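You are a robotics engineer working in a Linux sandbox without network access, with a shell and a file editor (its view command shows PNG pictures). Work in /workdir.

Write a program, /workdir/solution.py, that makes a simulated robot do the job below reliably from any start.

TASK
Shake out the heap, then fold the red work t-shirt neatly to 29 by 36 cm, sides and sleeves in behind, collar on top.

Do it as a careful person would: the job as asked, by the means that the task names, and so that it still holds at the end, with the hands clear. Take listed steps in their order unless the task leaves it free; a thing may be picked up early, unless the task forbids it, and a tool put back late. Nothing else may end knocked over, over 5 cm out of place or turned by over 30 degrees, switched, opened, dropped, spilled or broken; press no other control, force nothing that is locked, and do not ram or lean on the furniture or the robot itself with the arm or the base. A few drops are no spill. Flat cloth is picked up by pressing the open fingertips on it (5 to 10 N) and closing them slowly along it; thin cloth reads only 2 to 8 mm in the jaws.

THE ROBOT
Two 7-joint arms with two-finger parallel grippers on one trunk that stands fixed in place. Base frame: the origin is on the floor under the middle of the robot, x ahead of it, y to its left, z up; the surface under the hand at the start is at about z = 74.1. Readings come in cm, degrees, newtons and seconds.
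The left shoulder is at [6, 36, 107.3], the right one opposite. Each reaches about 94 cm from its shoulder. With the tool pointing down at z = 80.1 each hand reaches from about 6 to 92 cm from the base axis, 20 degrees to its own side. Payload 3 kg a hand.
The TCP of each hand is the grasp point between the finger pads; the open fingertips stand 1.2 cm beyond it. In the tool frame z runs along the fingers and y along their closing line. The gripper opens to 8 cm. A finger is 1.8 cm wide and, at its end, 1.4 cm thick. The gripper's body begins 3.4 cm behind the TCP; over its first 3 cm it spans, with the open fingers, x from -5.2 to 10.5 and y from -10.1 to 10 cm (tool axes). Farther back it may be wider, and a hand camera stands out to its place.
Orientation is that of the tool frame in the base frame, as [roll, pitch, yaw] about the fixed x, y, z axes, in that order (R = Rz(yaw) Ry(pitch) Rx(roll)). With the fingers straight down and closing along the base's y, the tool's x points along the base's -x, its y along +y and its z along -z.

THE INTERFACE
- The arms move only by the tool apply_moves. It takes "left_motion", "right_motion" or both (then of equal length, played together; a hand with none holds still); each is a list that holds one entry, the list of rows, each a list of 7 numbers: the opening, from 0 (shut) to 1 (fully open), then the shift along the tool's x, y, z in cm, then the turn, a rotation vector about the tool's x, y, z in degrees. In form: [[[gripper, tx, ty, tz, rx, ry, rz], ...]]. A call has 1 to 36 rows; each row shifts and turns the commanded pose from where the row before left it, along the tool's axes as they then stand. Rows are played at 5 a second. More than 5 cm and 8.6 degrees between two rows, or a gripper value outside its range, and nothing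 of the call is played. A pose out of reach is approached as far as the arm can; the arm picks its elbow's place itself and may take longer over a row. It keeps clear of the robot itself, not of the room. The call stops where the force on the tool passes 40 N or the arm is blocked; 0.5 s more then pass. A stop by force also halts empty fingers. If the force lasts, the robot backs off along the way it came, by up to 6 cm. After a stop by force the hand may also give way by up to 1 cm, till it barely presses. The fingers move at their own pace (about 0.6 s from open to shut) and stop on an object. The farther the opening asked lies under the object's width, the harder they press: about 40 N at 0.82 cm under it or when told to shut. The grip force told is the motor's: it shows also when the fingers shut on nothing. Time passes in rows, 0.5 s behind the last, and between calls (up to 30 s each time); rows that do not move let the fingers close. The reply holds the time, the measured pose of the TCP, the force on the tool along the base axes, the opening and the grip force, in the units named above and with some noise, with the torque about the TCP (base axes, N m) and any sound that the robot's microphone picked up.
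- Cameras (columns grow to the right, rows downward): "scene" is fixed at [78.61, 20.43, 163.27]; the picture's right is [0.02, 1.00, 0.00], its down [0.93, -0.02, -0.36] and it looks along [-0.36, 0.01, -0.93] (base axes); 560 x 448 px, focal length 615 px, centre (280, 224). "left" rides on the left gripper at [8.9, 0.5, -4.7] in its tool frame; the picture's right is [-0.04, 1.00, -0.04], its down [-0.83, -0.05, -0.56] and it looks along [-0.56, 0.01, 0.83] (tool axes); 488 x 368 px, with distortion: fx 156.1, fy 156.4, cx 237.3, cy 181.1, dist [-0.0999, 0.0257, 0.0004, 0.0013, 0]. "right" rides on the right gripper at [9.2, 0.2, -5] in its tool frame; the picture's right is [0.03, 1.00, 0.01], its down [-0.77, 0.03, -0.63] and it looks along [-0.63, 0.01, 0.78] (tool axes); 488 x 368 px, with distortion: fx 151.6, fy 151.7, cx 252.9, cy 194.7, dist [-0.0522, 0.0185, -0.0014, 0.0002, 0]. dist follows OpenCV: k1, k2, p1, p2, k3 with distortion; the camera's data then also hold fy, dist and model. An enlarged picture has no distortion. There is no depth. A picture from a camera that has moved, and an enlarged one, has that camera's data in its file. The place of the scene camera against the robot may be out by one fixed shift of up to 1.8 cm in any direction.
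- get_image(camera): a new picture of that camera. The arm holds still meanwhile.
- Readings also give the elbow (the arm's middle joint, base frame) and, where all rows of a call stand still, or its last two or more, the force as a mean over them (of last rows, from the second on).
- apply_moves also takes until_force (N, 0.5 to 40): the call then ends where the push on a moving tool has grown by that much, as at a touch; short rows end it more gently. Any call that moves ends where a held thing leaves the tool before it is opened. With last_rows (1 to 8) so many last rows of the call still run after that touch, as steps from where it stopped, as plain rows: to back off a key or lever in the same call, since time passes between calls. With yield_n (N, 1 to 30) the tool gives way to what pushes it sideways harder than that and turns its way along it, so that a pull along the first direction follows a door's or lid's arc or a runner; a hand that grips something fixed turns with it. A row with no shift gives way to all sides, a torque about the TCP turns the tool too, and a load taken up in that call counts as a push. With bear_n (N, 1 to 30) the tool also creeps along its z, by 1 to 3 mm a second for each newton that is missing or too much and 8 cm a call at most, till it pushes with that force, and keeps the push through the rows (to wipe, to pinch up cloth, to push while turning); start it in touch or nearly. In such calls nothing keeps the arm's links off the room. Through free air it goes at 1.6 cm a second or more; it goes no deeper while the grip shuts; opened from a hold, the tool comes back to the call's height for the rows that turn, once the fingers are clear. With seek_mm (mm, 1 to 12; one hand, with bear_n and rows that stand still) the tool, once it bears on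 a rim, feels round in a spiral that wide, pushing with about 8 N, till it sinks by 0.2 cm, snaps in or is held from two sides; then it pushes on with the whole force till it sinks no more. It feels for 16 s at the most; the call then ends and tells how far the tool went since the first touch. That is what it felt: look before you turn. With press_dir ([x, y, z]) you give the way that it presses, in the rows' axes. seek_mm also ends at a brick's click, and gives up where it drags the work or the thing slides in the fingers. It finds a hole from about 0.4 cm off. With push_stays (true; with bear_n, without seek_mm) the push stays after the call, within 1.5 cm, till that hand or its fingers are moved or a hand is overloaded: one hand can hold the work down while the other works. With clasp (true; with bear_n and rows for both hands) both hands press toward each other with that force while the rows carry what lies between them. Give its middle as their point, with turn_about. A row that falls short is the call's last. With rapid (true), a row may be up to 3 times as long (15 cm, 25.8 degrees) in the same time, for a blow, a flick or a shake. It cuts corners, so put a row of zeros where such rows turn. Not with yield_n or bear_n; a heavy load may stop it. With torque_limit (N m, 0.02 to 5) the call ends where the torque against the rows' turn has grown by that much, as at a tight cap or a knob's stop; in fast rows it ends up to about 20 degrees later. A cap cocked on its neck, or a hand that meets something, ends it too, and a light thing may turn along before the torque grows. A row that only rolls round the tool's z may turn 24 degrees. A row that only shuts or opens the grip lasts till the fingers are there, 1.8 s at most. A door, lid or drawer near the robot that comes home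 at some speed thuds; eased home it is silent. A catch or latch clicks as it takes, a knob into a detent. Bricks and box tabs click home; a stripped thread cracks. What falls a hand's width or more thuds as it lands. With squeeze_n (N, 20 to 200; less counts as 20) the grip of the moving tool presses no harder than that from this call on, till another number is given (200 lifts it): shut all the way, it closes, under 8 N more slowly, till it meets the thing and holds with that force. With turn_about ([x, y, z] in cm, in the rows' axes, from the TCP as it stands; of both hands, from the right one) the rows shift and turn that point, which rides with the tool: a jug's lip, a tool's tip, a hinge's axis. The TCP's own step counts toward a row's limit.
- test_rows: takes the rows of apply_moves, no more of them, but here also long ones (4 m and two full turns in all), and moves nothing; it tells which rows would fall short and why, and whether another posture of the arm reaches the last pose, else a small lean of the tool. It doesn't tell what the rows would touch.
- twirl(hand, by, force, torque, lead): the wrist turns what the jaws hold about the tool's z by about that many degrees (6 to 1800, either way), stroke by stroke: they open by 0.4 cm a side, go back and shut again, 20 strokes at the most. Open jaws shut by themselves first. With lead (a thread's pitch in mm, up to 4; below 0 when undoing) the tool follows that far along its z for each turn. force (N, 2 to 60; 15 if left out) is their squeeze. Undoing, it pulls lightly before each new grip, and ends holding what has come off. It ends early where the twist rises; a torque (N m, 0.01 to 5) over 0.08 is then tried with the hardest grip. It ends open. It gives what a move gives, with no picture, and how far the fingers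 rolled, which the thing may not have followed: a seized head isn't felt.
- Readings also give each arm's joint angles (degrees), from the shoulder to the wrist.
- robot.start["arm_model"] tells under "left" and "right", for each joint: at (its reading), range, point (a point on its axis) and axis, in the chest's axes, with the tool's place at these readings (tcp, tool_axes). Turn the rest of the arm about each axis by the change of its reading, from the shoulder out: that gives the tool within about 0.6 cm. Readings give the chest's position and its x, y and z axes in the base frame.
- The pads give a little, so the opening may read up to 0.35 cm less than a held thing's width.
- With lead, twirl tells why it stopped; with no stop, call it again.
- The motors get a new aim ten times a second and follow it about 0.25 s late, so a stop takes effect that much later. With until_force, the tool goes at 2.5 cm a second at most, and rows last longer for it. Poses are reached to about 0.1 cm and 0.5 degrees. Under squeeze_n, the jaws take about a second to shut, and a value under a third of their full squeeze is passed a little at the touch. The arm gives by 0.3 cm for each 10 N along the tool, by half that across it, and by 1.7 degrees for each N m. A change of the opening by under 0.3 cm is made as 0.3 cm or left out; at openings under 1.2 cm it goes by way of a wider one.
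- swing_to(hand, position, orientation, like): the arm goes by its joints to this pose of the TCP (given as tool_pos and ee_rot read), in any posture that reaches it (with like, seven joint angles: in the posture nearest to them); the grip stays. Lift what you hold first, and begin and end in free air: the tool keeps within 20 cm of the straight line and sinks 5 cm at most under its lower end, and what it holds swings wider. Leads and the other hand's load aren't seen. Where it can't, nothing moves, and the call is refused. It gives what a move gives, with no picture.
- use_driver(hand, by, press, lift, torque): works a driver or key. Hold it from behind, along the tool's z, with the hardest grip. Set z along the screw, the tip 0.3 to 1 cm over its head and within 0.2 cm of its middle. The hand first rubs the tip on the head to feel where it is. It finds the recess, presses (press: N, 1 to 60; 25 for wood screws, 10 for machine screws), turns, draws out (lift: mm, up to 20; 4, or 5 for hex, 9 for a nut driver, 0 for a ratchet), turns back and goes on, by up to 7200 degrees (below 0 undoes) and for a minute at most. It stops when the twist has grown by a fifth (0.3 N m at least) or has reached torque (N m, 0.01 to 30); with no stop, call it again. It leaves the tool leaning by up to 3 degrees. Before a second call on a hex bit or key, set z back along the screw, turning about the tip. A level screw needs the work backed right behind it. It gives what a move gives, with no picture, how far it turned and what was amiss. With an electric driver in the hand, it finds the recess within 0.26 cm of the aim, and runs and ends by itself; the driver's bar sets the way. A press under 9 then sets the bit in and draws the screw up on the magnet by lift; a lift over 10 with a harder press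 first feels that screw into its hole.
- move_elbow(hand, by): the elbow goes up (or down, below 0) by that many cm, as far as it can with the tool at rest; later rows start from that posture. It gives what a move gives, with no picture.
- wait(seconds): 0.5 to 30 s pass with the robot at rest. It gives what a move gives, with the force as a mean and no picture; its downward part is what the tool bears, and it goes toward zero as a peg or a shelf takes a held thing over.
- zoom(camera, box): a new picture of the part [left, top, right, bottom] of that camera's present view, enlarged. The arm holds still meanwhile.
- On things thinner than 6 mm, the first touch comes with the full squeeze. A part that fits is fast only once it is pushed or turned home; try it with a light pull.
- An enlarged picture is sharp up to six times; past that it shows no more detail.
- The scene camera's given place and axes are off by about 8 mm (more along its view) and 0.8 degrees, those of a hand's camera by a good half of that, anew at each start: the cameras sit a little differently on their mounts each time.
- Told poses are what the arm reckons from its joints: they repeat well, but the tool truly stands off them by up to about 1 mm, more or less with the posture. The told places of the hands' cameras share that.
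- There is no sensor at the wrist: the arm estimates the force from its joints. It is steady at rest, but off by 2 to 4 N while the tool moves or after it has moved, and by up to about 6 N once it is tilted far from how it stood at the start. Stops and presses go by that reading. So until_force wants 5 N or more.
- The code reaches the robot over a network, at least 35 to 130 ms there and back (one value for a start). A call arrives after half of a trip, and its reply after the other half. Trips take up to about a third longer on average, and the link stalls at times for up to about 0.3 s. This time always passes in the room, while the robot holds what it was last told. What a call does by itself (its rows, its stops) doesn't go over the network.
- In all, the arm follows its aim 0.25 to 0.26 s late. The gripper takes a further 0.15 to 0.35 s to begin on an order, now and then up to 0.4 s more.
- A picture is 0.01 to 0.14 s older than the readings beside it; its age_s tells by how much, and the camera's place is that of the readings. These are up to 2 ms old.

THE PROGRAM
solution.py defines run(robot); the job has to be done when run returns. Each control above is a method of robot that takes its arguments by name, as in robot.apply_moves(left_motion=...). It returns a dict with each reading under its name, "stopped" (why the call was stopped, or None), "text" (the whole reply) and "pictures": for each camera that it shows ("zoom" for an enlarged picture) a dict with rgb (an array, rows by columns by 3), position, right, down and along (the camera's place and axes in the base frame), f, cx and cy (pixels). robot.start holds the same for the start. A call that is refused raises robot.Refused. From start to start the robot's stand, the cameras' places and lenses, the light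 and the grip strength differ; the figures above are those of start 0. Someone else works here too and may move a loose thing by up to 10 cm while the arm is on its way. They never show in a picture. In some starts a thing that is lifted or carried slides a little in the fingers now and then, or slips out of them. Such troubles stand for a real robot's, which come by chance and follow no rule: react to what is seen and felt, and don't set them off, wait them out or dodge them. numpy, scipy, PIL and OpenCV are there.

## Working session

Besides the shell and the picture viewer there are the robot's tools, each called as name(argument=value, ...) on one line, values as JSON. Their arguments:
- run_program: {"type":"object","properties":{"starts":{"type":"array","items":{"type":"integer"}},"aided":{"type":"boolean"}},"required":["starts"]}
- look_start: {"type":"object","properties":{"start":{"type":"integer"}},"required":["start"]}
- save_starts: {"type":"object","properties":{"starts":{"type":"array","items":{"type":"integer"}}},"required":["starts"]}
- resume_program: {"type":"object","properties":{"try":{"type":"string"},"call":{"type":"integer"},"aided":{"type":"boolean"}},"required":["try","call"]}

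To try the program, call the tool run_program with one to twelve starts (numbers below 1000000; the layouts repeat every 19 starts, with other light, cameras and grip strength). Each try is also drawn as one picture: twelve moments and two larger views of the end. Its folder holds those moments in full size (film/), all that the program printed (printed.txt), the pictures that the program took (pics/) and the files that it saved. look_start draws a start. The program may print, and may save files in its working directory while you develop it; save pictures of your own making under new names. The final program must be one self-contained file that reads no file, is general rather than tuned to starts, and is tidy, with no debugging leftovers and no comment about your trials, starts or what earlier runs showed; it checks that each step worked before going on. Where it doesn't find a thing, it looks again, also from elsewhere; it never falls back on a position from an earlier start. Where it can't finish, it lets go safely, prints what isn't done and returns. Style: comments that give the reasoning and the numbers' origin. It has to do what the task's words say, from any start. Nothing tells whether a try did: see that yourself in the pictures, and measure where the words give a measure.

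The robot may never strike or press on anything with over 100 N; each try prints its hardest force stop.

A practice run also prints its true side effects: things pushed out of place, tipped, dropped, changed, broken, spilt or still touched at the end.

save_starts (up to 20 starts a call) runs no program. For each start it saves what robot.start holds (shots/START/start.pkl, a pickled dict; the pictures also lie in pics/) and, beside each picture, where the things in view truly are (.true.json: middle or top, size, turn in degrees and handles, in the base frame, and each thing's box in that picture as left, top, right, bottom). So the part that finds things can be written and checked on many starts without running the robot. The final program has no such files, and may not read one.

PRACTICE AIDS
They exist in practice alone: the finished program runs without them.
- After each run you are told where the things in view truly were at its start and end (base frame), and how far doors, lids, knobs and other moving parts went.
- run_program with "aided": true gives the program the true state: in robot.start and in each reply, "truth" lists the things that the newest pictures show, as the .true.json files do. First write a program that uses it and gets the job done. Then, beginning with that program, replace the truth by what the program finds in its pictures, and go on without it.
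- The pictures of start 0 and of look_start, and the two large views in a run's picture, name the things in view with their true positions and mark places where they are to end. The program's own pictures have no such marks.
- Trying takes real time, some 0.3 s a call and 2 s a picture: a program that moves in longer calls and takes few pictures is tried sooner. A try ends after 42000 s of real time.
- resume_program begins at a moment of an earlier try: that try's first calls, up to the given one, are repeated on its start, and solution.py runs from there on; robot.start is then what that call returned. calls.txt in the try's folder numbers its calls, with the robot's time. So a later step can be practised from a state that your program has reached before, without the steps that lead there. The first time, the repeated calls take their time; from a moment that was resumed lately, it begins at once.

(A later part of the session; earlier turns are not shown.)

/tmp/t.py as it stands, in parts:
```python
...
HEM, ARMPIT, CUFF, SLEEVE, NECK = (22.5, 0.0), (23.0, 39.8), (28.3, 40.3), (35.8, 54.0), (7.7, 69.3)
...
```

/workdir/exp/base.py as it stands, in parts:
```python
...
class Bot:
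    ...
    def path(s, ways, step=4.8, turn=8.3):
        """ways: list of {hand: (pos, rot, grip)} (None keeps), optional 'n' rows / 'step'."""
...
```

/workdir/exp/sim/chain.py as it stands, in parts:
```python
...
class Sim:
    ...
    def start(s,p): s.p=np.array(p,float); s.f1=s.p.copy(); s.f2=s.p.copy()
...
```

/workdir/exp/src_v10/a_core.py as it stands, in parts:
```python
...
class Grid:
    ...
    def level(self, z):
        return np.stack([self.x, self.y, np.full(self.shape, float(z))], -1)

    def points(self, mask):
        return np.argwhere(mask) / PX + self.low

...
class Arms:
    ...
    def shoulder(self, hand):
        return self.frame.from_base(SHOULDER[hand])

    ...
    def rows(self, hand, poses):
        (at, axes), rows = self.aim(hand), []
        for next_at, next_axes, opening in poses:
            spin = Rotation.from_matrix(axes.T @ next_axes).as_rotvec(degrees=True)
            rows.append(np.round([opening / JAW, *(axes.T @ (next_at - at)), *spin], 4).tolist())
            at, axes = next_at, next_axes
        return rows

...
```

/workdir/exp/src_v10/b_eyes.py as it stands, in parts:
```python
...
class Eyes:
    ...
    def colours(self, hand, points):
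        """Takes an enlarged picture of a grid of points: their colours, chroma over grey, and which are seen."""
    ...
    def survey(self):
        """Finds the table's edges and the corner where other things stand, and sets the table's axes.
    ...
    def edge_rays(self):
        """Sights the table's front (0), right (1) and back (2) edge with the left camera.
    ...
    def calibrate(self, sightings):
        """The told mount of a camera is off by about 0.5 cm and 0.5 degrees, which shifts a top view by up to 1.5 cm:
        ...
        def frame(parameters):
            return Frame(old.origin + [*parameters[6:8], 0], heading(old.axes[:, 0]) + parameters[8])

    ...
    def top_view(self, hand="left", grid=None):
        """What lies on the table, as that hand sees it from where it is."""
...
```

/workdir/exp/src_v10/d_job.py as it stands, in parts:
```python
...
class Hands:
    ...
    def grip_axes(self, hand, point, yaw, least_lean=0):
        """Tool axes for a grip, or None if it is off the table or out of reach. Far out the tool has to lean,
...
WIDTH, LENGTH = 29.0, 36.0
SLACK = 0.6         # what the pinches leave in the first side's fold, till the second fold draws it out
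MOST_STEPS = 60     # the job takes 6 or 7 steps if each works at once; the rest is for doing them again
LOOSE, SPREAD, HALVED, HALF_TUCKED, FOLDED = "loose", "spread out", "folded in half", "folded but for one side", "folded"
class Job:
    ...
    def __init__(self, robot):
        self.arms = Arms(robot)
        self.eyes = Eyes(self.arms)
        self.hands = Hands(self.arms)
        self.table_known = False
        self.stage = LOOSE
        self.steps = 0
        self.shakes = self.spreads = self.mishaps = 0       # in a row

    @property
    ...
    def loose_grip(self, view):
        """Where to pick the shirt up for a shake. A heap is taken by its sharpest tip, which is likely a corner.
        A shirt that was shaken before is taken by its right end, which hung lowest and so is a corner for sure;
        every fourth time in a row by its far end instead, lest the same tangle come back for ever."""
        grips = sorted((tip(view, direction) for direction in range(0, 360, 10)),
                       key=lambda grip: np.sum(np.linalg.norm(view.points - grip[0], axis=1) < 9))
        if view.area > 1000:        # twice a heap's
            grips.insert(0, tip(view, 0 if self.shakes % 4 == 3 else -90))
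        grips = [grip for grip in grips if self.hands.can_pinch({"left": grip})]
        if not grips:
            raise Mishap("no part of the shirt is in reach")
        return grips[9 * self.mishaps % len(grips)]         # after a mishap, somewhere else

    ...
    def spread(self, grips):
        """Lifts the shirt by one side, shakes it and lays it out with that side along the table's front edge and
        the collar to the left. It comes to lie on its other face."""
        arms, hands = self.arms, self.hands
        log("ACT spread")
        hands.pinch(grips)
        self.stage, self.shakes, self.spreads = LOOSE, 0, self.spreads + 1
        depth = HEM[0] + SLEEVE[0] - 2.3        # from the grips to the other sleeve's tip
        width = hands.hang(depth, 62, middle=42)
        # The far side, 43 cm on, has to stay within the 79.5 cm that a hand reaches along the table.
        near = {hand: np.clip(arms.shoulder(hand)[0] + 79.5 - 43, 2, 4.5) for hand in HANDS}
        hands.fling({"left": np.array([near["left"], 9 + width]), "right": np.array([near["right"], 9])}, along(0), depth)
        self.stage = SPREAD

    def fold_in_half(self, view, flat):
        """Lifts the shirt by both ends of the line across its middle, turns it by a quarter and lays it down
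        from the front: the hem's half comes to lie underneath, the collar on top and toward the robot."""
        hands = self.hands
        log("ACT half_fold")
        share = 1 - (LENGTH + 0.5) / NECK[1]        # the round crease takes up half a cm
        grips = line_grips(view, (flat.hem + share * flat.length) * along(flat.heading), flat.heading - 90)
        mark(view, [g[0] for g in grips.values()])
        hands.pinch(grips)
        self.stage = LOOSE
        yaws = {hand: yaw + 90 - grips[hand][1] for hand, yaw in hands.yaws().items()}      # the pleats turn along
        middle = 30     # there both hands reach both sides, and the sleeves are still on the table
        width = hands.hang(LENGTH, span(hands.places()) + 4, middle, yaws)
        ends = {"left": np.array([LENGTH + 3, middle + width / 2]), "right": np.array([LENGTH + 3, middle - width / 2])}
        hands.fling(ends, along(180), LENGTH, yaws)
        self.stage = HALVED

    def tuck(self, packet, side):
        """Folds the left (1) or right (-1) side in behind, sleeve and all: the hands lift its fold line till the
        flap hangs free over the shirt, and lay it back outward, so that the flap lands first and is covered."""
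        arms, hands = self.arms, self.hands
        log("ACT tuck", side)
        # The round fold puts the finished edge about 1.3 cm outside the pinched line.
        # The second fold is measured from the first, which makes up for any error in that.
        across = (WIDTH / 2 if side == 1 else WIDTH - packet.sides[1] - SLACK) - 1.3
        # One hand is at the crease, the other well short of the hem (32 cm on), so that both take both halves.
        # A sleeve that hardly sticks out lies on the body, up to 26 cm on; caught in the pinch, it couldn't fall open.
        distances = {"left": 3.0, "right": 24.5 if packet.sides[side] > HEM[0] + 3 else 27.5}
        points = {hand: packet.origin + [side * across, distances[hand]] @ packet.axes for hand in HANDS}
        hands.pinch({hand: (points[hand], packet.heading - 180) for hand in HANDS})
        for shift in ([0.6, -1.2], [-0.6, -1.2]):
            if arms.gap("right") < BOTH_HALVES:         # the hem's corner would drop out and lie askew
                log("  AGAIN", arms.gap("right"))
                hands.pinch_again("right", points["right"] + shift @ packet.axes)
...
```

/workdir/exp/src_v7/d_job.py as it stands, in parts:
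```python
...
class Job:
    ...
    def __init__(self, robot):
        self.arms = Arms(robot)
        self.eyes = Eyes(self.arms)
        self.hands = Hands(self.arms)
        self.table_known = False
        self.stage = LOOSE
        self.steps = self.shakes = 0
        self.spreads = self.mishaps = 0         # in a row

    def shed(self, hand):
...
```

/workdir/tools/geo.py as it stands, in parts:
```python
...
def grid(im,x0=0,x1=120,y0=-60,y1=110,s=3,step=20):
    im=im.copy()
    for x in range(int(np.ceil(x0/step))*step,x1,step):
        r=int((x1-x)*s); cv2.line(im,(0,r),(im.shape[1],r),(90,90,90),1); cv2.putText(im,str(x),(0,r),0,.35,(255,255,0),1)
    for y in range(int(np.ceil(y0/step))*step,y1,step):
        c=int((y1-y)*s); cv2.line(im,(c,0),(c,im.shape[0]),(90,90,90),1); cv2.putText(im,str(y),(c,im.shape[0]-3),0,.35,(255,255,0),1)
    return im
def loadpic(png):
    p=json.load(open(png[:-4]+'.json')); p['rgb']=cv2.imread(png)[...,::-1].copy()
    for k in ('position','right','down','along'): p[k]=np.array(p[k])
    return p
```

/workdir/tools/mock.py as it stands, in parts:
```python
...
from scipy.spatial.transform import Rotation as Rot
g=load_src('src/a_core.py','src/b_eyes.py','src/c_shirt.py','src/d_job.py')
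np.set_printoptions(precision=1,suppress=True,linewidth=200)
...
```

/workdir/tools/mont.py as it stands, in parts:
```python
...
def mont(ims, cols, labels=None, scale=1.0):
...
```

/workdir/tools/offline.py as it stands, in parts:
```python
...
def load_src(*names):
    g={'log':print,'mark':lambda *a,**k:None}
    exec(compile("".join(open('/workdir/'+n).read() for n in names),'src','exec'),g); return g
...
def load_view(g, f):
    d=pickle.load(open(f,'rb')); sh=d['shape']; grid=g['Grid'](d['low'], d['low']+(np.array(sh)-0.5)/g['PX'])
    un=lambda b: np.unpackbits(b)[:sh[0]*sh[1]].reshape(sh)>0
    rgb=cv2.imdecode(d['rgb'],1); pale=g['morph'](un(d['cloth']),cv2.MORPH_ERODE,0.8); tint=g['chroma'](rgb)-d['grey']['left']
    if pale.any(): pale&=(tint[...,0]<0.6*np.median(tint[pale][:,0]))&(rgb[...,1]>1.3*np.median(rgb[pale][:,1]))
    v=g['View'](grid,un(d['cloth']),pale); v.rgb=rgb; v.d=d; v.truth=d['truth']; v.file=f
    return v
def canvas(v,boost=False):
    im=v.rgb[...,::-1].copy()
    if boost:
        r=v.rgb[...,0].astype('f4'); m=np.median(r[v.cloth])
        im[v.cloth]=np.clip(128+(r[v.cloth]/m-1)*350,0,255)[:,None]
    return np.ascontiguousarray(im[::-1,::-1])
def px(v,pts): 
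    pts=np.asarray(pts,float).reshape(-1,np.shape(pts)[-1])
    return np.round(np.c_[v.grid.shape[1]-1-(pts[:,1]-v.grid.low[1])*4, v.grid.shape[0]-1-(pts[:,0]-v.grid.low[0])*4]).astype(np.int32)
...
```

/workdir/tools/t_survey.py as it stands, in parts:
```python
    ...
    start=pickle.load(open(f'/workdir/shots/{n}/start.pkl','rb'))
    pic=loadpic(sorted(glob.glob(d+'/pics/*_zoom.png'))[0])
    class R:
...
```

```bash
cd /workdir && python - <<'EOF'
p='src/d_job.py'; s=open(p).read()
def rep(a,b):
    global s
    assert s.count(a)==1,(s.count(a),a); s=s.replace(a,b)
rep('''SLACK = 0.6         # what the pinches leave in the first side's fold, till the second fold draws it out''',
    '''SLACK = 1.2         # what the pinches leave in the first side's fold, till the second fold draws it out''')
rep('''        self.steps = 0
        self.shakes = self.spreads = self.mishaps = 0       # in a row
''','''        self.steps = self.shakes = 0
        self.spreads = self.mishaps = 0     # in a row
''')
rep('''        A shirt that was shaken before is taken by its right end, which hung lowest and so is a corner for sure;
        every fourth time in a row by its far end instead, lest the same tangle come back for ever."""''',
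'''        A shirt that was shaken before is taken by its right end, which hung lowest. But the neck and the hem of a
        shirt that lies side-on would follow each other for ever, so two times in five it is taken farther
        back: a sleeve sticks out there whenever the neck is on the right."""''')
rep('''0 if self.shakes % 4 == 3 else -90''','''-35 if self.shakes % 5 > 2 else -90''')
rep('''        self.stage, self.shakes, self.spreads = LOOSE, 0, self.spreads + 1''','''        self.stage, self.spreads = LOOSE, self.spreads + 1''')
rep('''(LENGTH + 0.5) / NECK[1]        # the round crease takes up half a cm''','''(LENGTH + 0.7) / NECK[1]        # the round crease takes up 0.7 cm''')
rep('''        # The round fold puts the finished edge about 1.3 cm outside the pinched line.
        # The second fold is measured from the first, which makes up for any error in that.
        across = (WIDTH / 2 if side == 1 else WIDTH - packet.sides[1] - SLACK) - 1.3
''','''        # Being round, the first fold ends 0.8 cm outside the pinched line and the second 0.4 cm.
        # The second is measured from the first, which makes up for any error in that.
        across = (WIDTH / 2 - 0.8 if side == 1 else WIDTH - packet.sides[1] - 0.4) - SLACK
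''')
open(p,'w').write(s)
EOF
D=runs/014_start101; python tools/mock.py $D/v02_c10.pkl $D/v04_c36.pkl $D/v06_c66.pkl:0 $D/v07_c82.pkl:1 $D/v08_c95.pkl:2 $D/v09_c108.pkl:3 2>&1 | cut -c1-200 | grep -v LAY; grep -h "TABLE" runs/02[04]_*/log.txt runs/019_*/log.txt runs/018_*/log.txt 2>/dev/null | cut -c1-100
```

```text
runs/014_start101/v02_c10.pkl sh [-27.8  53.5] [-22.1 -18.3] 0.0
ACT rope
  BARE ['left']
  HANG [24. 34. 92.] L 77.0
ACT stretch
  BARE ['right']
  TAUT 69.1 82.0
runs/014_start101/v04_c36.pkl sh [-27.8  53.5] [-22.1 -18.3] 0.0
ACT rope
  BARE ['left']
  HANG [24. 34. 92.] L 77.0
ACT stretch
  BARE ['right']
  TAUT 90.0 92.0
runs/014_start101/v06_c66.pkl sh [-27.8  53.5] [-22.1 -18.3] 0.0
  FLAT [ 8.1 88.9 65.7 46.3  0.9] 0.886
ACT half_fold
  BARE ['left', 'right']
  TAUT 39.5 45.5
runs/014_start101/v07_c82.pkl sh [-27.8  53.5] [-22.1 -18.3] 0.0
  PACKET [40.8 31.1] [179.1  34.8  50.   23.3  25.5] fill 0.9 dent 1.88
ACT tuck 1
  BARE ['left', 'right']
  AGAIN 0.35
  BARE ['right']
  AGAIN 0.35
  BARE ['right']
runs/014_start101/v08_c95.pkl sh [-27.8  53.5] [-22.1 -18.3] 0.0
  PACKET [41.2 32.4] [179.4  35.   38.9  13.6  25.2] fill 0.92 dent 1.0
ACT tuck -1
  BARE ['left', 'right']
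  AGAIN 0.35
  BARE ['right']
  AGAIN 0.35
  BARE ['right']
runs/014_start101/v09_c108.pkl sh [-27.8  53.5] [-22.1 -18.3] 0.0
  PACKET [41.5 30.5] [180.   34.5  28.4  15.   13.8] fill 0.94 dent 0.32
TABLE [26.57, -22.35, 74.59] -7.190549136931277 77.84907776708275 [28.7 89.9]
TABLE [31.12, -11.45, 73.56] 8.584481140208945 78.88911448579016 [ 5.  88.9]
TABLE [31.62, -11.01, 73.08] 8.216421012288212 78.82639556775342 [28.3 91.5]
TABLE [29.56, -19.35, 73.88] -8.37935873560926 78.04254923844447 [29.5 94.1]
TABLE [30.62, -18.53, 73.67] -3.4239559688593513 78.85135891180242 [29.3 93.2]
TABLE [29.53, -19.34, 73.87] -8.43895708334675 78.82505402567982 [ 5.  94.1]
TABLE [29.24, -21.25, 73.88] -8.329167188176665 78.1407900999107 [29.9 94. ]
TABLE [24.74, -22.99, 74.02] -9.820156470132494 79.27637750060379 [28.4 93.6]
TABLE [32.08, -13.09, 74.79] 4.625953134228053 78.40565682610178 [30.  95.1]
TABLE [28.62, -21.23, 73.19] -3.6508949945307685 79.68372699467584 [29.5 94.2]
TABLE [31.78, -15.32, 74.16] 3.2690235539852535 79.40377856931998 [28.9 94. ]
TABLE [28.67, -17.41, 73.85] -2.100762949387827 78.60586242109993 [28.7 93.5]
TABLE [33.09, -10.6, 73.62] 12.499999999999998 78.5 [29.5 94.5]
TABLE [25.26, -17.35, 73.98] -8.0 78.0 [29.  93.9]
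TABLE [26.72, -20.47, 73.16] -9.5 77.25 [28.7 92.9]
TABLE [32.94, -11.91, 73.4] 7.0 77.75 [28.5 94.1]
TABLE [29.89, -20.74, 73.69] -6.5 77.0 [28.7 92.7]
TABLE [31.7, -11.72, 73.69] 8.5 78.0 [28.8 94.1]
TABLE [31.87, -11.44, 74.09] 9.0 78.25 [28.5 94.4]
TABLE [26.97, -22.15, 74.56] -7.499999999999999 77.25 [28.8 93.2]
TABLE [31.6, -11.03, 73.04] 8.0 77.0 [29.4 93.2]
TABLE [28.15, -18.66, 74.15] -5.5 80.0 [29.2 95.7]
TABLE [30.08, -18.24, 73.65] -4.5 78.25 [29.5 94.7]
TABLE [29.89, -19.87, 73.89] -8.5 78.5 [28.8 94.5]
TABLE [31.01, -14.62, 74.84] 4.5 80.0 [29.6 95.6]
TABLE [32.82, -15.36, 74.13] 3.0000000000000004 78.0 [28.4 94. ]
TABLE [28.36, -17.44, 73.91] -2.5 78.5 [29.3 94.1]
TABLE [27.39, -18.03, 73.96] -7.0 78.5 [29.5 94.2]
TABLE [27.29, -19.85, 73.18] -9.999999999999998 77.25 [28.7 92.7]
TABLE [26.05, -23.36, 74.58] -7.499999999999999 78.0 [27.6 89.8]
TABLE [29.56, -20.48, 74.13] -4.0 78.25 [29.9 94.4]
TABLE [32.29, -12.72, 74.88] 4.0 77.75 [28.3 93.6]
TABLE [28.76, -20.99, 73.69] -6.5 78.0 [28.9 93.9]
TABLE [29.98, -18.3, 73.89] -9.0 77.5 [28.5 92.9]
TABLE [29.36, -20.97, 73.19] -4.5 77.5 [28.6 93. ]
TABLE [25.15, -22.11, 74.82] -10.999999999999998 78.75 [28.8 94.7]
```

```bash
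cd /workdir && cat > /tmp/reach.py <<'EOF'
import sys,re; sys.path.insert(0,'/workdir/tools')
from offline import *
g=load_src('src/a_core.py','src/b_eyes.py','src/c_shirt.py','src/d_job.py')
class R: start=pickle.load(open('/workdir/shots/0/start.pkl','rb'))
a=g['Arms'](R); h=g['Hands'](a); rows=set()
for f in glob.glob('runs/0[12]*/log.txt'):
    for l in open(f):
        m=re.match(r'TABLE \[([-\d.]+), ([-\d.]+), ([-\d.]+)\] ([-\d.e]+)',l)
        if m: rows.add(tuple(map(float,m.groups())))
out=[]
for x,y,z,yaw in rows:
    a.frame=g['Frame']([x,y,z],yaw); res=[]
    for p in ((38,19),(38.5,17.5),(39.5,15.5)):
        ax=h.grip_axes('left',np.array(p),0)
        res.append(None if ax is None else (round(float(np.degrees(np.arccos(-ax[2,2])))), round(g['heading'](ax[:,1])-90)))
    out.append((round(a.shoulder('left')[0],1),round(a.shoulder('left')[1],1),res))
for o in sorted(out,key=lambda o:o[0])[:14]: print(o)
EOF
python /tmp/reach.py
```

```text
(np.float64(-32.2), np.float64(49.9), [(0, 0), (0, 0), (10, 0)])
(np.float64(-32.2), np.float64(49.9), [(0, 0), (0, 0), (10, 0)])
(np.float64(-32.1), np.float64(49.9), [(0, 0), (0, 0), (10, 0)])
(np.float64(-32.1), np.float64(49.9), [(0, 0), (0, 0), (10, 0)])
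(np.float64(-31.9), np.float64(51.7), [(0, 0), (5, 0), (10, 0)])
(np.float64(-31.5), np.float64(53.8), [(0, 0), (5, 0), (15, 0)])
(np.float64(-31.5), np.float64(53.8), [(0, 0), (5, 0), (15, 0)])
(np.float64(-31.4), np.float64(51.1), [(0, 0), (0, 0), (5, 0)])
(np.float64(-31.4), np.float64(51.3), [(0, 0), (0, 0), (10, 0)])
(np.float64(-31.4), np.float64(51.3), [(0, 0), (0, 0), (10, 0)])
(np.float64(-31.3), np.float64(53.3), [(0, 0), (5, 0), (10, 0)])
(np.float64(-30.7), np.float64(51.3), [(0, 0), (0, 0), (5, 0)])
(np.float64(-30.7), np.float64(53.0), [(0, 0), (0, 0), (10, 0)])
(np.float64(-30.2), np.float64(53.7), [(0, 0), (0, 0), (10, 0)])
```

```bash
cd /workdir && python tools/final.py && cp -r src exp/src_v11 && python -c "import solution" && grep -nE "log\(|mark\(|portrait" solution.py
```

```text
undefined set()
unused names set()
unused attributes set()
lines 1138 longest 123 over 125: 0
117:    log = np.log(cv2.GaussianBlur(rgb.astype(np.float32), (0, 0), 0.8) + 4.0)
```

run_program(starts=[500,501,502,503,504,505,506,507,508,509,510,511], aided=false)

```text
start 500: the program ran to its end; ended at 374 s after 141 calls; force stops 0; side effects: none; picture: runs/025_start500/film.png
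truly, at the start (base frame, cm): red work t-shirt middle [62.4, 23.7, 77.1], its own corners (two of the hem, then the upper outer ends) [[65.8, 32.1, 73.4], [67.6, 21.2, 73.3], [52.7, 27.9, 74.0], [72.7, 28.7, 73.2]], the middle of its top edge [54.0, 10.8, 73.7], 14% lying open
truly, at the end (base frame, cm): red work t-shirt middle [55.1, 10.4, 74.3], its own corners (two of the hem, then the upper outer ends) [[41.3, 8.8, 73.6], [41.9, 20.2, 73.3], [51.4, 7.6, 73.2], [53.0, 13.9, 73.6]], the middle of its top edge [36.2, 9.9, 73.3], 29% lying open
The shirt is folded, collar on top, to 29.0 by 36.5 cm.

start 501: the program ran to its end; ended at 420 s after 160 calls; force stops 0; side effects: none; picture: runs/025_start501/film.png
truly, at the start (base frame, cm): red work t-shirt middle [59.1, 30.7, 78.5], its own corners (two of the hem, then the upper outer ends) [[60.4, 21.4, 74.4], [57.2, 31.7, 74.3], [72.0, 23.4, 75.3], [53.5, 23.5, 74.2]], the middle of its top edge [61.6, 41.8, 74.5], 12% lying open
truly, at the end (base frame, cm): red work t-shirt middle [55.0, 18.6, 75.1], its own corners (two of the hem, then the upper outer ends) [[39.7, 13.8, 74.5], [40.5, 24.9, 74.3], [48.4, 15.6, 74.2], [53.0, 23.0, 75.0]], the middle of its top edge [37.3, 13.6, 74.5], 28% lying open
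The shirt is folded, collar on top, to 29.2 by 35.9 cm.

start 502: the program ran to its end; ended at 2115 s after 889 calls; force stops 0; side effects: none; picture: runs/025_start502/film.png
truly, at the start (base frame, cm): red work t-shirt middle [64.4, 26.8, 78.3], its own corners (two of the hem, then the upper outer ends) [[64.0, 36.1, 74.2], [66.2, 25.6, 74.0], [52.2, 35.3, 75.0], [70.6, 33.4, 74.0]], the middle of its top edge [60.9, 16.0, 74.3], 12% lying open
truly, at the end (base frame, cm): red work t-shirt middle [54.2, 9.7, 74.9], its own corners (two of the hem, then the upper outer ends) [[37.8, 3.2, 74.0], [42.0, 12.3, 74.2], [47.3, 4.6, 74.0], [51.8, 10.6, 74.3]], the middle of its top edge [36.4, 9.4, 74.0], 28% lying open
Letting go and looking again: a place to pinch is out of reach.
Letting go and looking again: stopped in row 4 (right hand): the held thing left the tool; the commanded pose is now the measured one.
The shirt is folded, collar on top, to 29.1 by 35.7 cm.

start 503: the program ran to its end; ended at 527 s after 212 calls; force stops 0; side effects: none; picture: runs/025_start503/film.png
truly, at the start (base frame, cm): red work t-shirt middle [67.9, 16.6, 79.2], its own corners (two of the hem, then the upper outer ends) [[68.8, 25.9, 75.1], [69.5, 15.2, 74.9], [57.0, 26.8, 76.0], [75.0, 22.3, 74.9]], the middle of its top edge [62.8, 6.4, 75.2], 12% lying open
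truly, at the end (base frame, cm): red work t-shirt middle [56.9, 2.3, 76.1], its own corners (two of the hem, then the upper outer ends) [[44.2, 3.6, 75.8], [42.7, 7.4, 74.9], [53.1, 0.3, 74.9], [52.1, 6.0, 76.7]], the middle of its top edge [38.9, 5.5, 75.1], 27% lying open
Letting go and looking again: stopped in row 14 (left hand): the held thing left the tool; the commanded pose is now the measured one.
The shirt is folded, collar on top, to 28.9 by 34.4 cm.

start 504: the program ran to its end; ended at 377 s after 139 calls; force stops 0; side effects: none; picture: runs/025_start504/film.png
truly, at the start (base frame, cm): red work t-shirt middle [52.4, 36.6, 77.5], its own corners (two of the hem, then the upper outer ends) [[46.0, 41.0, 74.0], [51.5, 30.6, 74.8], [41.0, 39.4, 74.9], [61.8, 49.8, 73.7]], the middle of its top edge [57.1, 29.7, 73.9], 15% lying open; black lamp holder middle [46.5, 91.0, 76.6], turned -77.0 degrees
truly, at the end (base frame, cm): red work t-shirt middle [53.0, 23.1, 75.0], its own corners (two of the hem, then the upper outer ends) [[44.1, 13.6, 73.8], [46.4, 27.6, 75.9], [46.0, 19.6, 73.7], [49.5, 20.5, 75.5]], the middle of its top edge [36.0, 19.2, 73.8], 28% lying open; black lamp holder middle [46.5, 91.0, 76.6], turned -77.0 degrees
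The shirt is folded, collar on top, to 29.8 by 34.5 cm.

start 505: the program ran to its end; ended at 896 s after 359 calls; force stops 0; side effects: none; picture: runs/025_start505/film.png
truly, at the start (base frame, cm): red work t-shirt middle [66.0, 22.7, 78.3], its own corners (two of the hem, then the upper outer ends) [[66.3, 32.0, 74.3], [67.7, 21.4, 74.1], [54.5, 32.1, 75.1], [72.7, 28.8, 74.0]], the middle of its top edge [61.7, 12.2, 74.4], 12% lying open
truly, at the end (base frame, cm): red work t-shirt middle [55.3, 7.1, 75.1], its own corners (two of the hem, then the upper outer ends) [[40.4, 5.3, 74.1], [41.9, 10.9, 74.1], [50.0, 1.6, 74.0], [53.2, 10.0, 74.8]], the middle of its top edge [37.4, 10.5, 74.1], 28% lying open
The shirt is folded, collar on top, to 28.6 by 35.5 cm.

start 506: the program ran to its end; ended at 833 s after 333 calls; force stops 0; side effects: none; picture: runs/025_start506/film.png
truly, at the start (base frame, cm): red work t-shirt middle [67.7, 19.2, 77.5], its own corners (two of the hem, then the upper outer ends) [[68.5, 28.5, 73.5], [69.3, 17.8, 73.3], [56.7, 29.2, 74.3], [74.7, 24.9, 73.2]], the middle of its top edge [62.7, 8.9, 73.6], 12% lying open
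truly, at the end (base frame, cm): red work t-shirt middle [56.8, 6.1, 74.1], its own corners (two of the hem, then the upper outer ends) [[43.1, 6.4, 73.3], [42.3, 16.2, 73.3], [52.5, 1.0, 73.2], [51.0, 10.0, 73.6]], the middle of its top edge [39.8, 11.7, 73.7], 28% lying open
The shirt is folded, collar on top, to 28.7 by 35.4 cm.

start 507: the program ran to its end; ended at 827 s after 338 calls; force stops 0; side effects: none; picture: runs/025_start507/film.png
truly, at the start (base frame, cm): red work t-shirt middle [56.9, 38.6, 77.0], its own corners (two of the hem, then the upper outer ends) [[58.2, 25.9, 73.8], [53.5, 35.9, 73.6], [66.9, 38.7, 73.7], [50.2, 27.9, 73.5]], the middle of its top edge [51.9, 51.2, 73.5], 15% lying open
truly, at the end (base frame, cm): red work t-shirt middle [53.0, 19.6, 74.5], its own corners (two of the hem, then the upper outer ends) [[37.7, 11.7, 73.7], [40.8, 20.7, 75.0], [46.0, 13.6, 73.5], [49.9, 21.0, 74.1]], the middle of its top edge [34.6, 17.8, 73.6], 29% lying open
Letting go and looking again: the right hand holds no cloth.
The shirt is folded, collar on top, to 28.9 by 36.8 cm.

start 508: the program ran to its end; ended at 507 s after 209 calls; force stops 0; side effects: none; picture: runs/025_start508/film.png
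truly, at the start (base frame, cm): red work t-shirt middle [60.6, 23.1, 77.8], its own corners (two of the hem, then the upper outer ends) [[63.2, 10.3, 74.0], [60.5, 23.6, 73.8], [72.7, 30.6, 74.5], [56.8, 13.5, 73.8]], the middle of its top edge [66.3, 34.5, 73.9], 12% lying open
truly, at the end (base frame, cm): red work t-shirt middle [57.5, 8.0, 74.9], its own corners (two of the hem, then the upper outer ends) [[43.6, 7.6, 74.1], [44.2, 16.5, 73.8], [52.3, 5.0, 73.8], [54.8, 7.9, 74.2]], the middle of its top edge [39.0, 8.7, 73.8], 29% lying open
The shirt is folded, collar on top, to 28.7 by 36.0 cm.

start 509: the program ran to its end; ended at 316 s after 122 calls; force stops 0; side effects: none; picture: runs/025_start509/film.png
truly, at the start (base frame, cm): red work t-shirt middle [53.9, 36.3, 78.0], its own corners (two of the hem, then the upper outer ends) [[56.0, 27.2, 74.0], [51.9, 37.1, 73.8], [67.4, 30.3, 74.8], [49.0, 28.7, 73.7]], the middle of its top edge [55.4, 47.6, 74.1], 12% lying open
truly, at the end (base frame, cm): red work t-shirt middle [52.0, 20.3, 74.9], its own corners (two of the hem, then the upper outer ends) [[37.1, 10.9, 74.5], [41.4, 20.8, 74.3], [46.3, 16.6, 73.7], [48.5, 22.0, 76.2]], the middle of its top edge [33.9, 18.0, 73.8], 29% lying open
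The shirt is folded, collar on top, to 29.7 by 35.8 cm.

start 510: the program ran to its end; ended at 433 s after 160 calls; force stops 0; side effects: none; picture: runs/025_start510/film.png
truly, at the start (base frame, cm): red work t-shirt middle [58.3, 38.4, 78.5], its own corners (two of the hem, then the upper outer ends) [[56.0, 47.5, 74.4], [60.3, 37.7, 74.3], [44.6, 44.3, 75.3], [63.0, 46.2, 74.2]], the middle of its top edge [57.0, 27.1, 74.5], 12% lying open; black lamp holder middle [50.2, 88.3, 77.1], turned -81.0 degrees; amber bulb middle [58.6, 89.7, 77.4], turned -81.0 degrees
truly, at the end (base frame, cm): red work t-shirt middle [53.1, 21.8, 75.4], its own corners (two of the hem, then the upper outer ends) [[39.8, 15.8, 74.7], [37.7, 24.1, 74.2], [49.6, 17.7, 74.2], [49.3, 23.8, 75.2]], the middle of its top edge [35.2, 17.7, 74.4], 29% lying open; black lamp holder middle [50.2, 88.3, 77.1], turned -81.0 degrees; amber bulb middle [58.6, 89.7, 77.4], turned -81.0 degrees
The shirt is folded, collar on top, to 29.0 by 36.5 cm.

start 511: the program ran to its end; ended at 587 s after 242 calls; force stops 0; side effects: none; picture: runs/025_start511/film.png
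truly, at the start (base frame, cm): red work t-shirt middle [63.7, 19.2, 78.4], its own corners (two of the hem, then the upper outer ends) [[61.0, 8.2, 74.9], [59.6, 19.2, 74.6], [74.8, 12.7, 75.8], [54.1, 12.0, 74.6]], the middle of its top edge [65.9, 30.0, 74.8], 13% lying open
truly, at the end (base frame, cm): red work t-shirt middle [55.5, 4.1, 75.6], its own corners (two of the hem, then the upper outer ends) [[42.7, 5.5, 74.8], [39.0, 14.7, 74.7], [55.7, -0.8, 74.6], [49.4, 6.6, 74.9]], the middle of its top edge [38.8, 8.5, 75.7], 28% lying open
Letting go and looking again: stopped in row 4 (right hand): the held thing left the tool; the commanded pose is now the measured one.
The shirt is folded, collar on top, to 28.5 by 34.3 cm.
```

View /workdir/runs/025_start500/film.png

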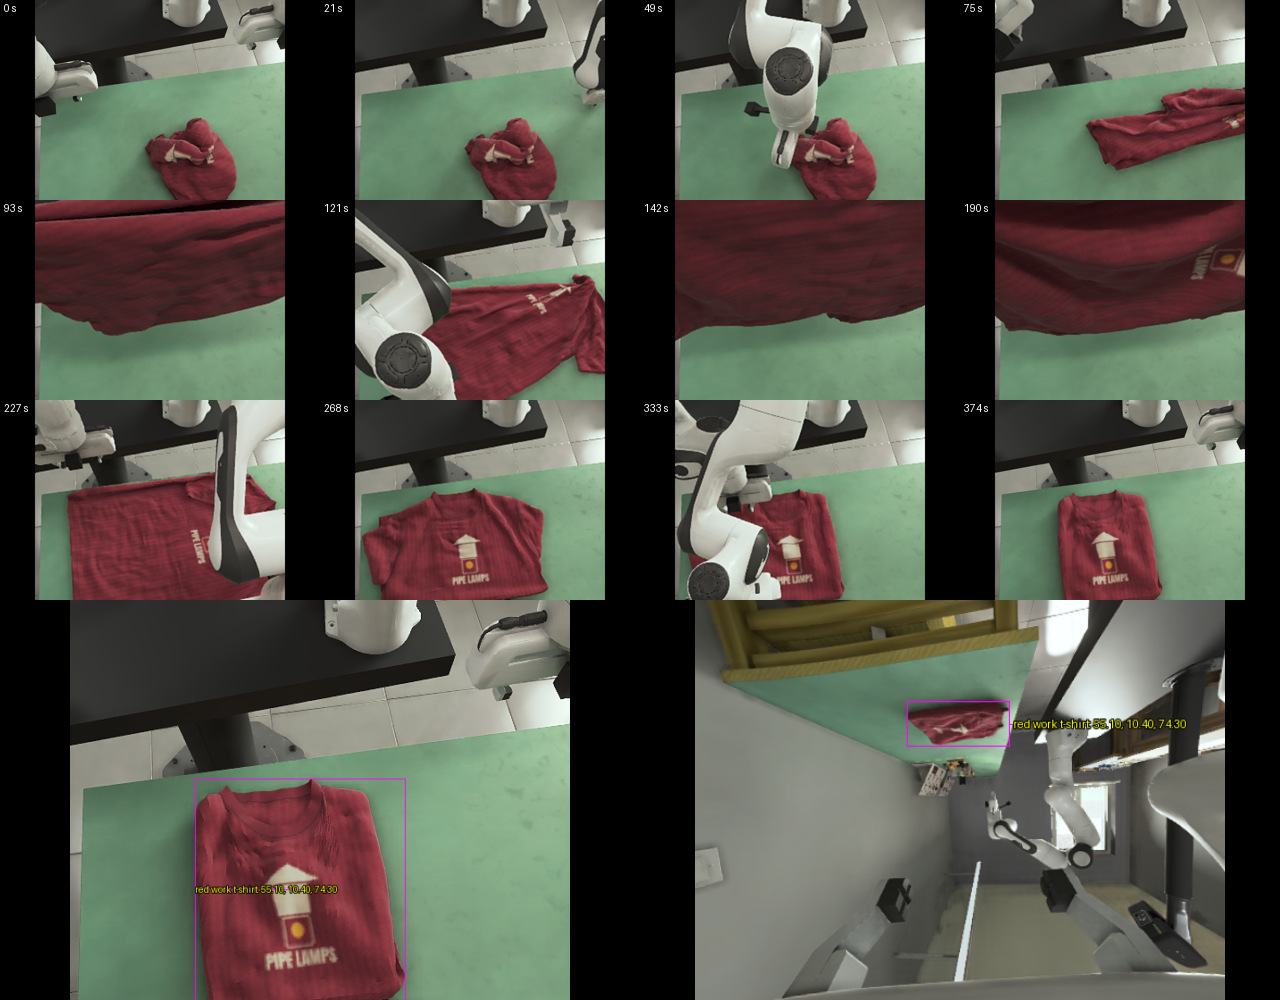

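```bash
cd /workdir; cp solution.py exp/solution_v11_tidy.py; ls runs/025_start500 runs/025_start500/film; ls runs/025_start500/pics | head -40; head -30 runs/025_start500/calls.txt; cat tools/offline.py; cat tools/foldseq.py tools/alllooks.py
```

```text
runs/025_start500:
calls.txt
film
film.png
pics
printed.txt
solution.py

runs/025_start500/film:
00_0s.png
01_21s.png
02_49s.png
03_75s.png
04_93s.png
05_121s.png
06_142s.png
07_190s.png
08_227s.png
09_268s.png
10_333s.png
11_374s.png
000_left.json
000_left.png
000_right.json
000_right.png
000_scene.json
000_scene.png
004_zoom.json
004_zoom.png
005_zoom.json
005_zoom.png
014_zoom.json
014_zoom.png
016_zoom.json
016_zoom.png
019_zoom.json
019_zoom.png
021_zoom.json
021_zoom.png
024_zoom.json
024_zoom.png
035_zoom.json
035_zoom.png
039_zoom.json
039_zoom.png
057_zoom.json
057_zoom.png
059_zoom.json
059_zoom.png
063_zoom.json
063_zoom.png
082_zoom.json
082_zoom.png
084_zoom.json
084_zoom.png
088_zoom.json
088_zoom.png
105_zoom.json
105_zoom.png
107_zoom.json
107_zoom.png
1 4.7 s swing_to
2 9.2 s swing_to
3 9.3 s zoom
4 9.8 s zoom
5 13.9 s swing_to
6 15.3 s apply_moves
7 21.3 s apply_moves
8 23.0 s apply_moves
9 27.1 s swing_to
10 27.2 s zoom
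11 29.4 s swing_to
12 29.5 s zoom
13 32.5 s swing_to
14 32.6 s zoom
15 35.5 s swing_to
16 35.7 s zoom
17 41.6 s swing_to
18 41.7 s zoom
19 48.6 s swing_to
20 49.9 s apply_moves
21 51.0 s apply_moves
22 52.3 s apply_moves
23 53.1 s apply_moves
24 60.2 s apply_moves
25 65.9 s apply_moves
26 66.1 s zoom
27 70.7 s apply_moves
28 74.6 s swing_to
29 74.7 s zoom
30 76.6 s swing_to
import sys, glob, pickle, os
sys.path.insert(0,'/workdir/tools')
from geo import loadpic
from mont import mont
def load_src(*names):
    g={'log':print,'mark':lambda *a,**k:None}
    exec(compile("".join(open('/workdir/'+n).read() for n in names),'src','exec'),g); return g
import numpy as np, cv2
def load_view(g, f):
    d=pickle.load(open(f,'rb')); sh=d['shape']; grid=g['Grid'](d['low'], d['low']+(np.array(sh)-0.5)/g['PX'])
    un=lambda b: np.unpackbits(b)[:sh[0]*sh[1]].reshape(sh)>0
    rgb=cv2.imdecode(d['rgb'],1); pale=g['morph'](un(d['cloth']),cv2.MORPH_ERODE,0.8); tint=g['chroma'](rgb)-d['grey']['left']
    if pale.any(): pale&=(tint[...,0]<0.6*np.median(tint[pale][:,0]))&(rgb[...,1]>1.3*np.median(rgb[pale][:,1]))
    v=g['View'](grid,un(d['cloth']),pale); v.rgb=rgb; v.d=d; v.truth=d['truth']; v.file=f
    return v
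def canvas(v,boost=False):
    im=v.rgb[...,::-1].copy()
    if boost:
        r=v.rgb[...,0].astype('f4'); m=np.median(r[v.cloth])
        im[v.cloth]=np.clip(128+(r[v.cloth]/m-1)*350,0,255)[:,None]
    return np.ascontiguousarray(im[::-1,::-1])
def px(v,pts): 
    pts=np.asarray(pts,float).reshape(-1,np.shape(pts)[-1])
    return np.round(np.c_[v.grid.shape[1]-1-(pts[:,1]-v.grid.low[1])*4, v.grid.shape[0]-1-(pts[:,0]-v.grid.low[0])*4]).astype(np.int32)
def draw_truth(v,im):
    if v.truth:
        for p,l in zip(px(v,v.truth['c']+[v.truth['neck']]),['h0','h1','s2','s3','n']):
            cv2.circle(im,tuple(p),3,(255,255,0),-1); cv2.putText(im,l,(p[0]+4,p[1]-4),0,.5,(255,255,0),1)
"""flat, halved, half tucked, folded views of every fold sequence: foldseq.py scale dirs..."""
import sys,re; sys.path.insert(0,'/workdir/tools')
from offline import *
g=load_src('src/a_core.py','src/b_eyes.py','src/c_shirt.py'); g['log']=lambda *a:None
def sequences(d):
    vs=[load_view(g,f) for f in sorted(glob.glob(d+'/v*.pkl'))]; vs=[v for v in vs if v.grid.shape[1]>500]
    for i,v in enumerate(vs[:-1]):
        w=vs[i+1]
        if v.face_up and v.area>2600 and w.face_up and 1300<w.area<1900:
            p=g['Packet'](w)
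            if not(31<p.length<42 and p.width<64 and p.fill>0.75): continue
            seq=[v,w]
            for x in vs[i+2:i+5]:
                if x.face_up and 750<x.area<1600 and g['Packet'](x).fill>0.72 and g['Packet'](x).width<52: seq.append(x)
                else: break
            yield seq if len(seq)<5 else seq[:3]+seq[4:]
if __name__=='__main__':
    ims=[];labs=[]
    for d in sys.argv[2:]:
        for seq in sequences(d):
            f=g['Flat'](seq[0]); ps=[g['Packet'](v) for v in seq[1:]]
            name=d[-3:]+' '+seq[0].file.split('/')[-1][:3]
            print(name,'F %.1f %.1f %.1f %.3f'%(f.length,f.width,f.skew,f.openness),*('| L%.1f W%.1f %.1f/%.1f f%.2f'%(p.length,p.width,p.sides[1],p.sides[-1],p.fill) for p in ps))
            row=[canvas(seq[0])[-300:-40,200:500]]+[canvas(v)[-300:-40,a:b] for v,(a,b) in zip(seq[1:],((280,520),(315,520),(315,485)))]
            row=np.hstack(row); ims.append(np.pad(row,((0,0),(0,915-row.shape[1]),(0,0)))); labs.append(name)
    cv2.imwrite('/workdir/view/a.png',mont(ims,2,labs,float(sys.argv[1])))
"""usage: alllooks.py cols scale dirs... : every full look, labelled with the step that followed"""
import sys,glob,cv2,numpy as np,re
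sys.path.insert(0,'/workdir/tools')
from mont import mont
ims=[];labs=[]
for d in sys.argv[3:]:
    d,*rng=d.split(':'); L=open(d+'/log.txt').read()
    for f in sorted(glob.glob(d+'/v*.jpg'))[1:]:
        i=cv2.imread(f); n=f.split('/')[-1][:-4]
        if i.shape[1]<500 or (rng and not int(rng[0])<=int(n[1:3])<=int(rng[1])): continue
        m=re.search(r'^ACT (.*)',L[L.index('VIEW '+n):],re.M)
        ims.append(i[-330:-10,110:540]); labs.append(d.split('start')[-1]+' '+n[:3]+' >'+(m[1] if m else ''))
cv2.imwrite('/workdir/view/a.png',mont(ims,int(sys.argv[1]),labs,float(sys.argv[2])))
```

```bash
cd /workdir && cat > tools/replay.py <<'EOF'
"""Rebuilds the top views of a tidy run from its pics: replay.py dir:table_z ... ; writes vNN_cNN.pkl/.jpg."""
import sys,json; sys.path.insert(0,'/workdir/tools')
from offline import *
g=load_src('src/a_core.py','src/b_eyes.py','src/c_shirt.py'); g['log']=lambda *a:None
start=pickle.load(open('/workdir/shots/0/start.pkl','rb'))
num=lambda f:int(f.split('/')[-1].split('_')[0])
for d in sys.argv[1:]:
    d,z=d.split(':')
    class R:
        class Refused(Exception): pass
        def zoom(s,**k): return dict(pictures=dict(zoom=s.pic))
    r=R(); r.start=dict(start,pictures={h:loadpic(d+f'/pics/000_{h}.png') for h in ('left','right')})
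    a=g['Arms'](r); e=g['Eyes'](a); n=0
    fs=sorted(glob.glob(d+'/pics/*_zoom.png'),key=num)
    calls=[int(l.split()[0]) for l in open(d+'/calls.txt') if 'zoom' in l]
    r.pic=loadpic(fs[0]); assert e.survey(); a.frame.origin[2]=float(z); S=[]
    for f in fs[2:6]: r.pic=loadpic(f); S.append(e.edge_rays())
    ok=e.calibrate(S)
    for f,c in list(zip(fs,calls))[6:]:
        r.pic=loadpic(f)
        if r.pic['along'][2]>-0.93 or r.pic['position'][2]<135: continue
        v=e.top_view(); n+=1; name=f"{d}/v{n:02d}_c{c}"
        pickle.dump(dict(low=v.grid.low,shape=v.grid.shape,rgb=cv2.imencode('.png',e.colours('left',e.grid.level(0.5))[0])[1],cloth=np.packbits(v.cloth),truth=None,origin=a.frame.origin,axes=a.frame.axes,deep=e.deep,clutter=e.clutter,grey=e.grey),open(name+'.pkl','wb'))
        cv2.imwrite(name+'.jpg',canvas(load_view(g,name+'.pkl')))
    print(d,n,'views; zooms',len(fs),len(calls),'calibrated',ok)
EOF
R=runs/025_start; python tools/replay.py ${R}500:73.15 ${R}501:74.15 ${R}502:73.95 ${R}503:74.85 ${R}504:73.65 ${R}505:73.95 ${R}506:73.15 ${R}507:73.45 ${R}508:73.75 ${R}509:73.65 ${R}510:74.15 ${R}511:74.55
cat > tools/ends.py <<'EOF'
import sys; sys.path.insert(0,'/workdir/tools')
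from offline import *
g=load_src('src/a_core.py','src/b_eyes.py','src/c_shirt.py'); g['log']=lambda *a:None
ims=[];labs=[]
for d in sys.argv[1:]:
    v=load_view(g,sorted(glob.glob(d+'/v*.pkl'))[-1]); p=g['Packet'](v)
    (c,(a,b),ang)=cv2.minAreaRect(v.points.astype('f4'))
    print(d[-3:],'box %.1f x %.1f'%(min(a,b),max(a,b)),'| W%.1f L%.1f sides %.1f/%.1f fill %.2f dent %.2f'%(p.width,p.length,p.sides[1],p.sides[-1],p.fill,p.dent))
    q=px(v,[c])[0]; im=canvas(v)[q[1]-90:q[1]+90,q[0]-80:q[0]+80]
    ims.append(cv2.resize(im,None,fx=2.3,fy=2.3,interpolation=cv2.INTER_CUBIC)); labs.append(d[-3:])
cv2.imwrite('/workdir/view/a.png',mont(ims,4,labs,1))
EOF
python tools/ends.py runs/025_*
```

```text
runs/025_start500 7 views; zooms 27 27 calibrated True
runs/025_start501 8 views; zooms 30 30 calibrated True
runs/025_start502 36 views; zooms 153 153 calibrated True
runs/025_start503 10 views; zooms 39 39 calibrated True
runs/025_start504 7 views; zooms 27 27 calibrated True
runs/025_start505 15 views; zooms 63 63 calibrated True
runs/025_start506 15 views; zooms 59 59 calibrated True
runs/025_start507 14 views; zooms 62 62 calibrated True
runs/025_start508 10 views; zooms 38 38 calibrated True
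runs/025_start509 6 views; zooms 24 24 calibrated True
runs/025_start510 8 views; zooms 30 30 calibrated True
runs/025_start511 11 views; zooms 45 45 calibrated True
500 box 29.8 x 36.8 | W29.0 L36.5 sides 15.0/14.2 fill 0.94 dent 0.50
501 box 29.8 x 35.8 | W29.0 L35.6 sides 15.1/14.3 fill 0.93 dent 0.50
502 box 29.9 x 36.1 | W29.1 L35.7 sides 13.9/14.8 fill 0.92 dent 0.75
503 box 29.5 x 35.0 | W28.8 L34.4 sides 15.5/13.3 fill 0.93 dent 0.75
504 box 30.7 x 34.8 | W29.8 L34.5 sides 14.5/15.4 fill 0.92 dent 0.50
505 box 29.4 x 35.9 | W28.6 L35.5 sides 13.5/15.4 fill 0.94 dent 0.75
506 box 29.5 x 35.6 | W28.7 L35.4 sides 13.7/15.1 fill 0.94 dent 0.38
507 box 29.7 x 37.0 | W28.9 L36.8 sides 13.6/15.5 fill 0.93 dent 0.75
508 box 29.5 x 36.5 | W28.7 L36.0 sides 14.8/14.3 fill 0.93 dent 0.62
509 box 30.5 x 36.1 | W29.7 L35.9 sides 14.0/15.8 fill 0.94 dent 0.70
510 box 29.9 x 36.9 | W29.0 L36.6 sides 14.6/14.8 fill 0.93 dent 0.74
511 box 29.4 x 34.8 | W28.5 L34.3 sides 13.4/15.5 fill 0.95 dent 0.64
```

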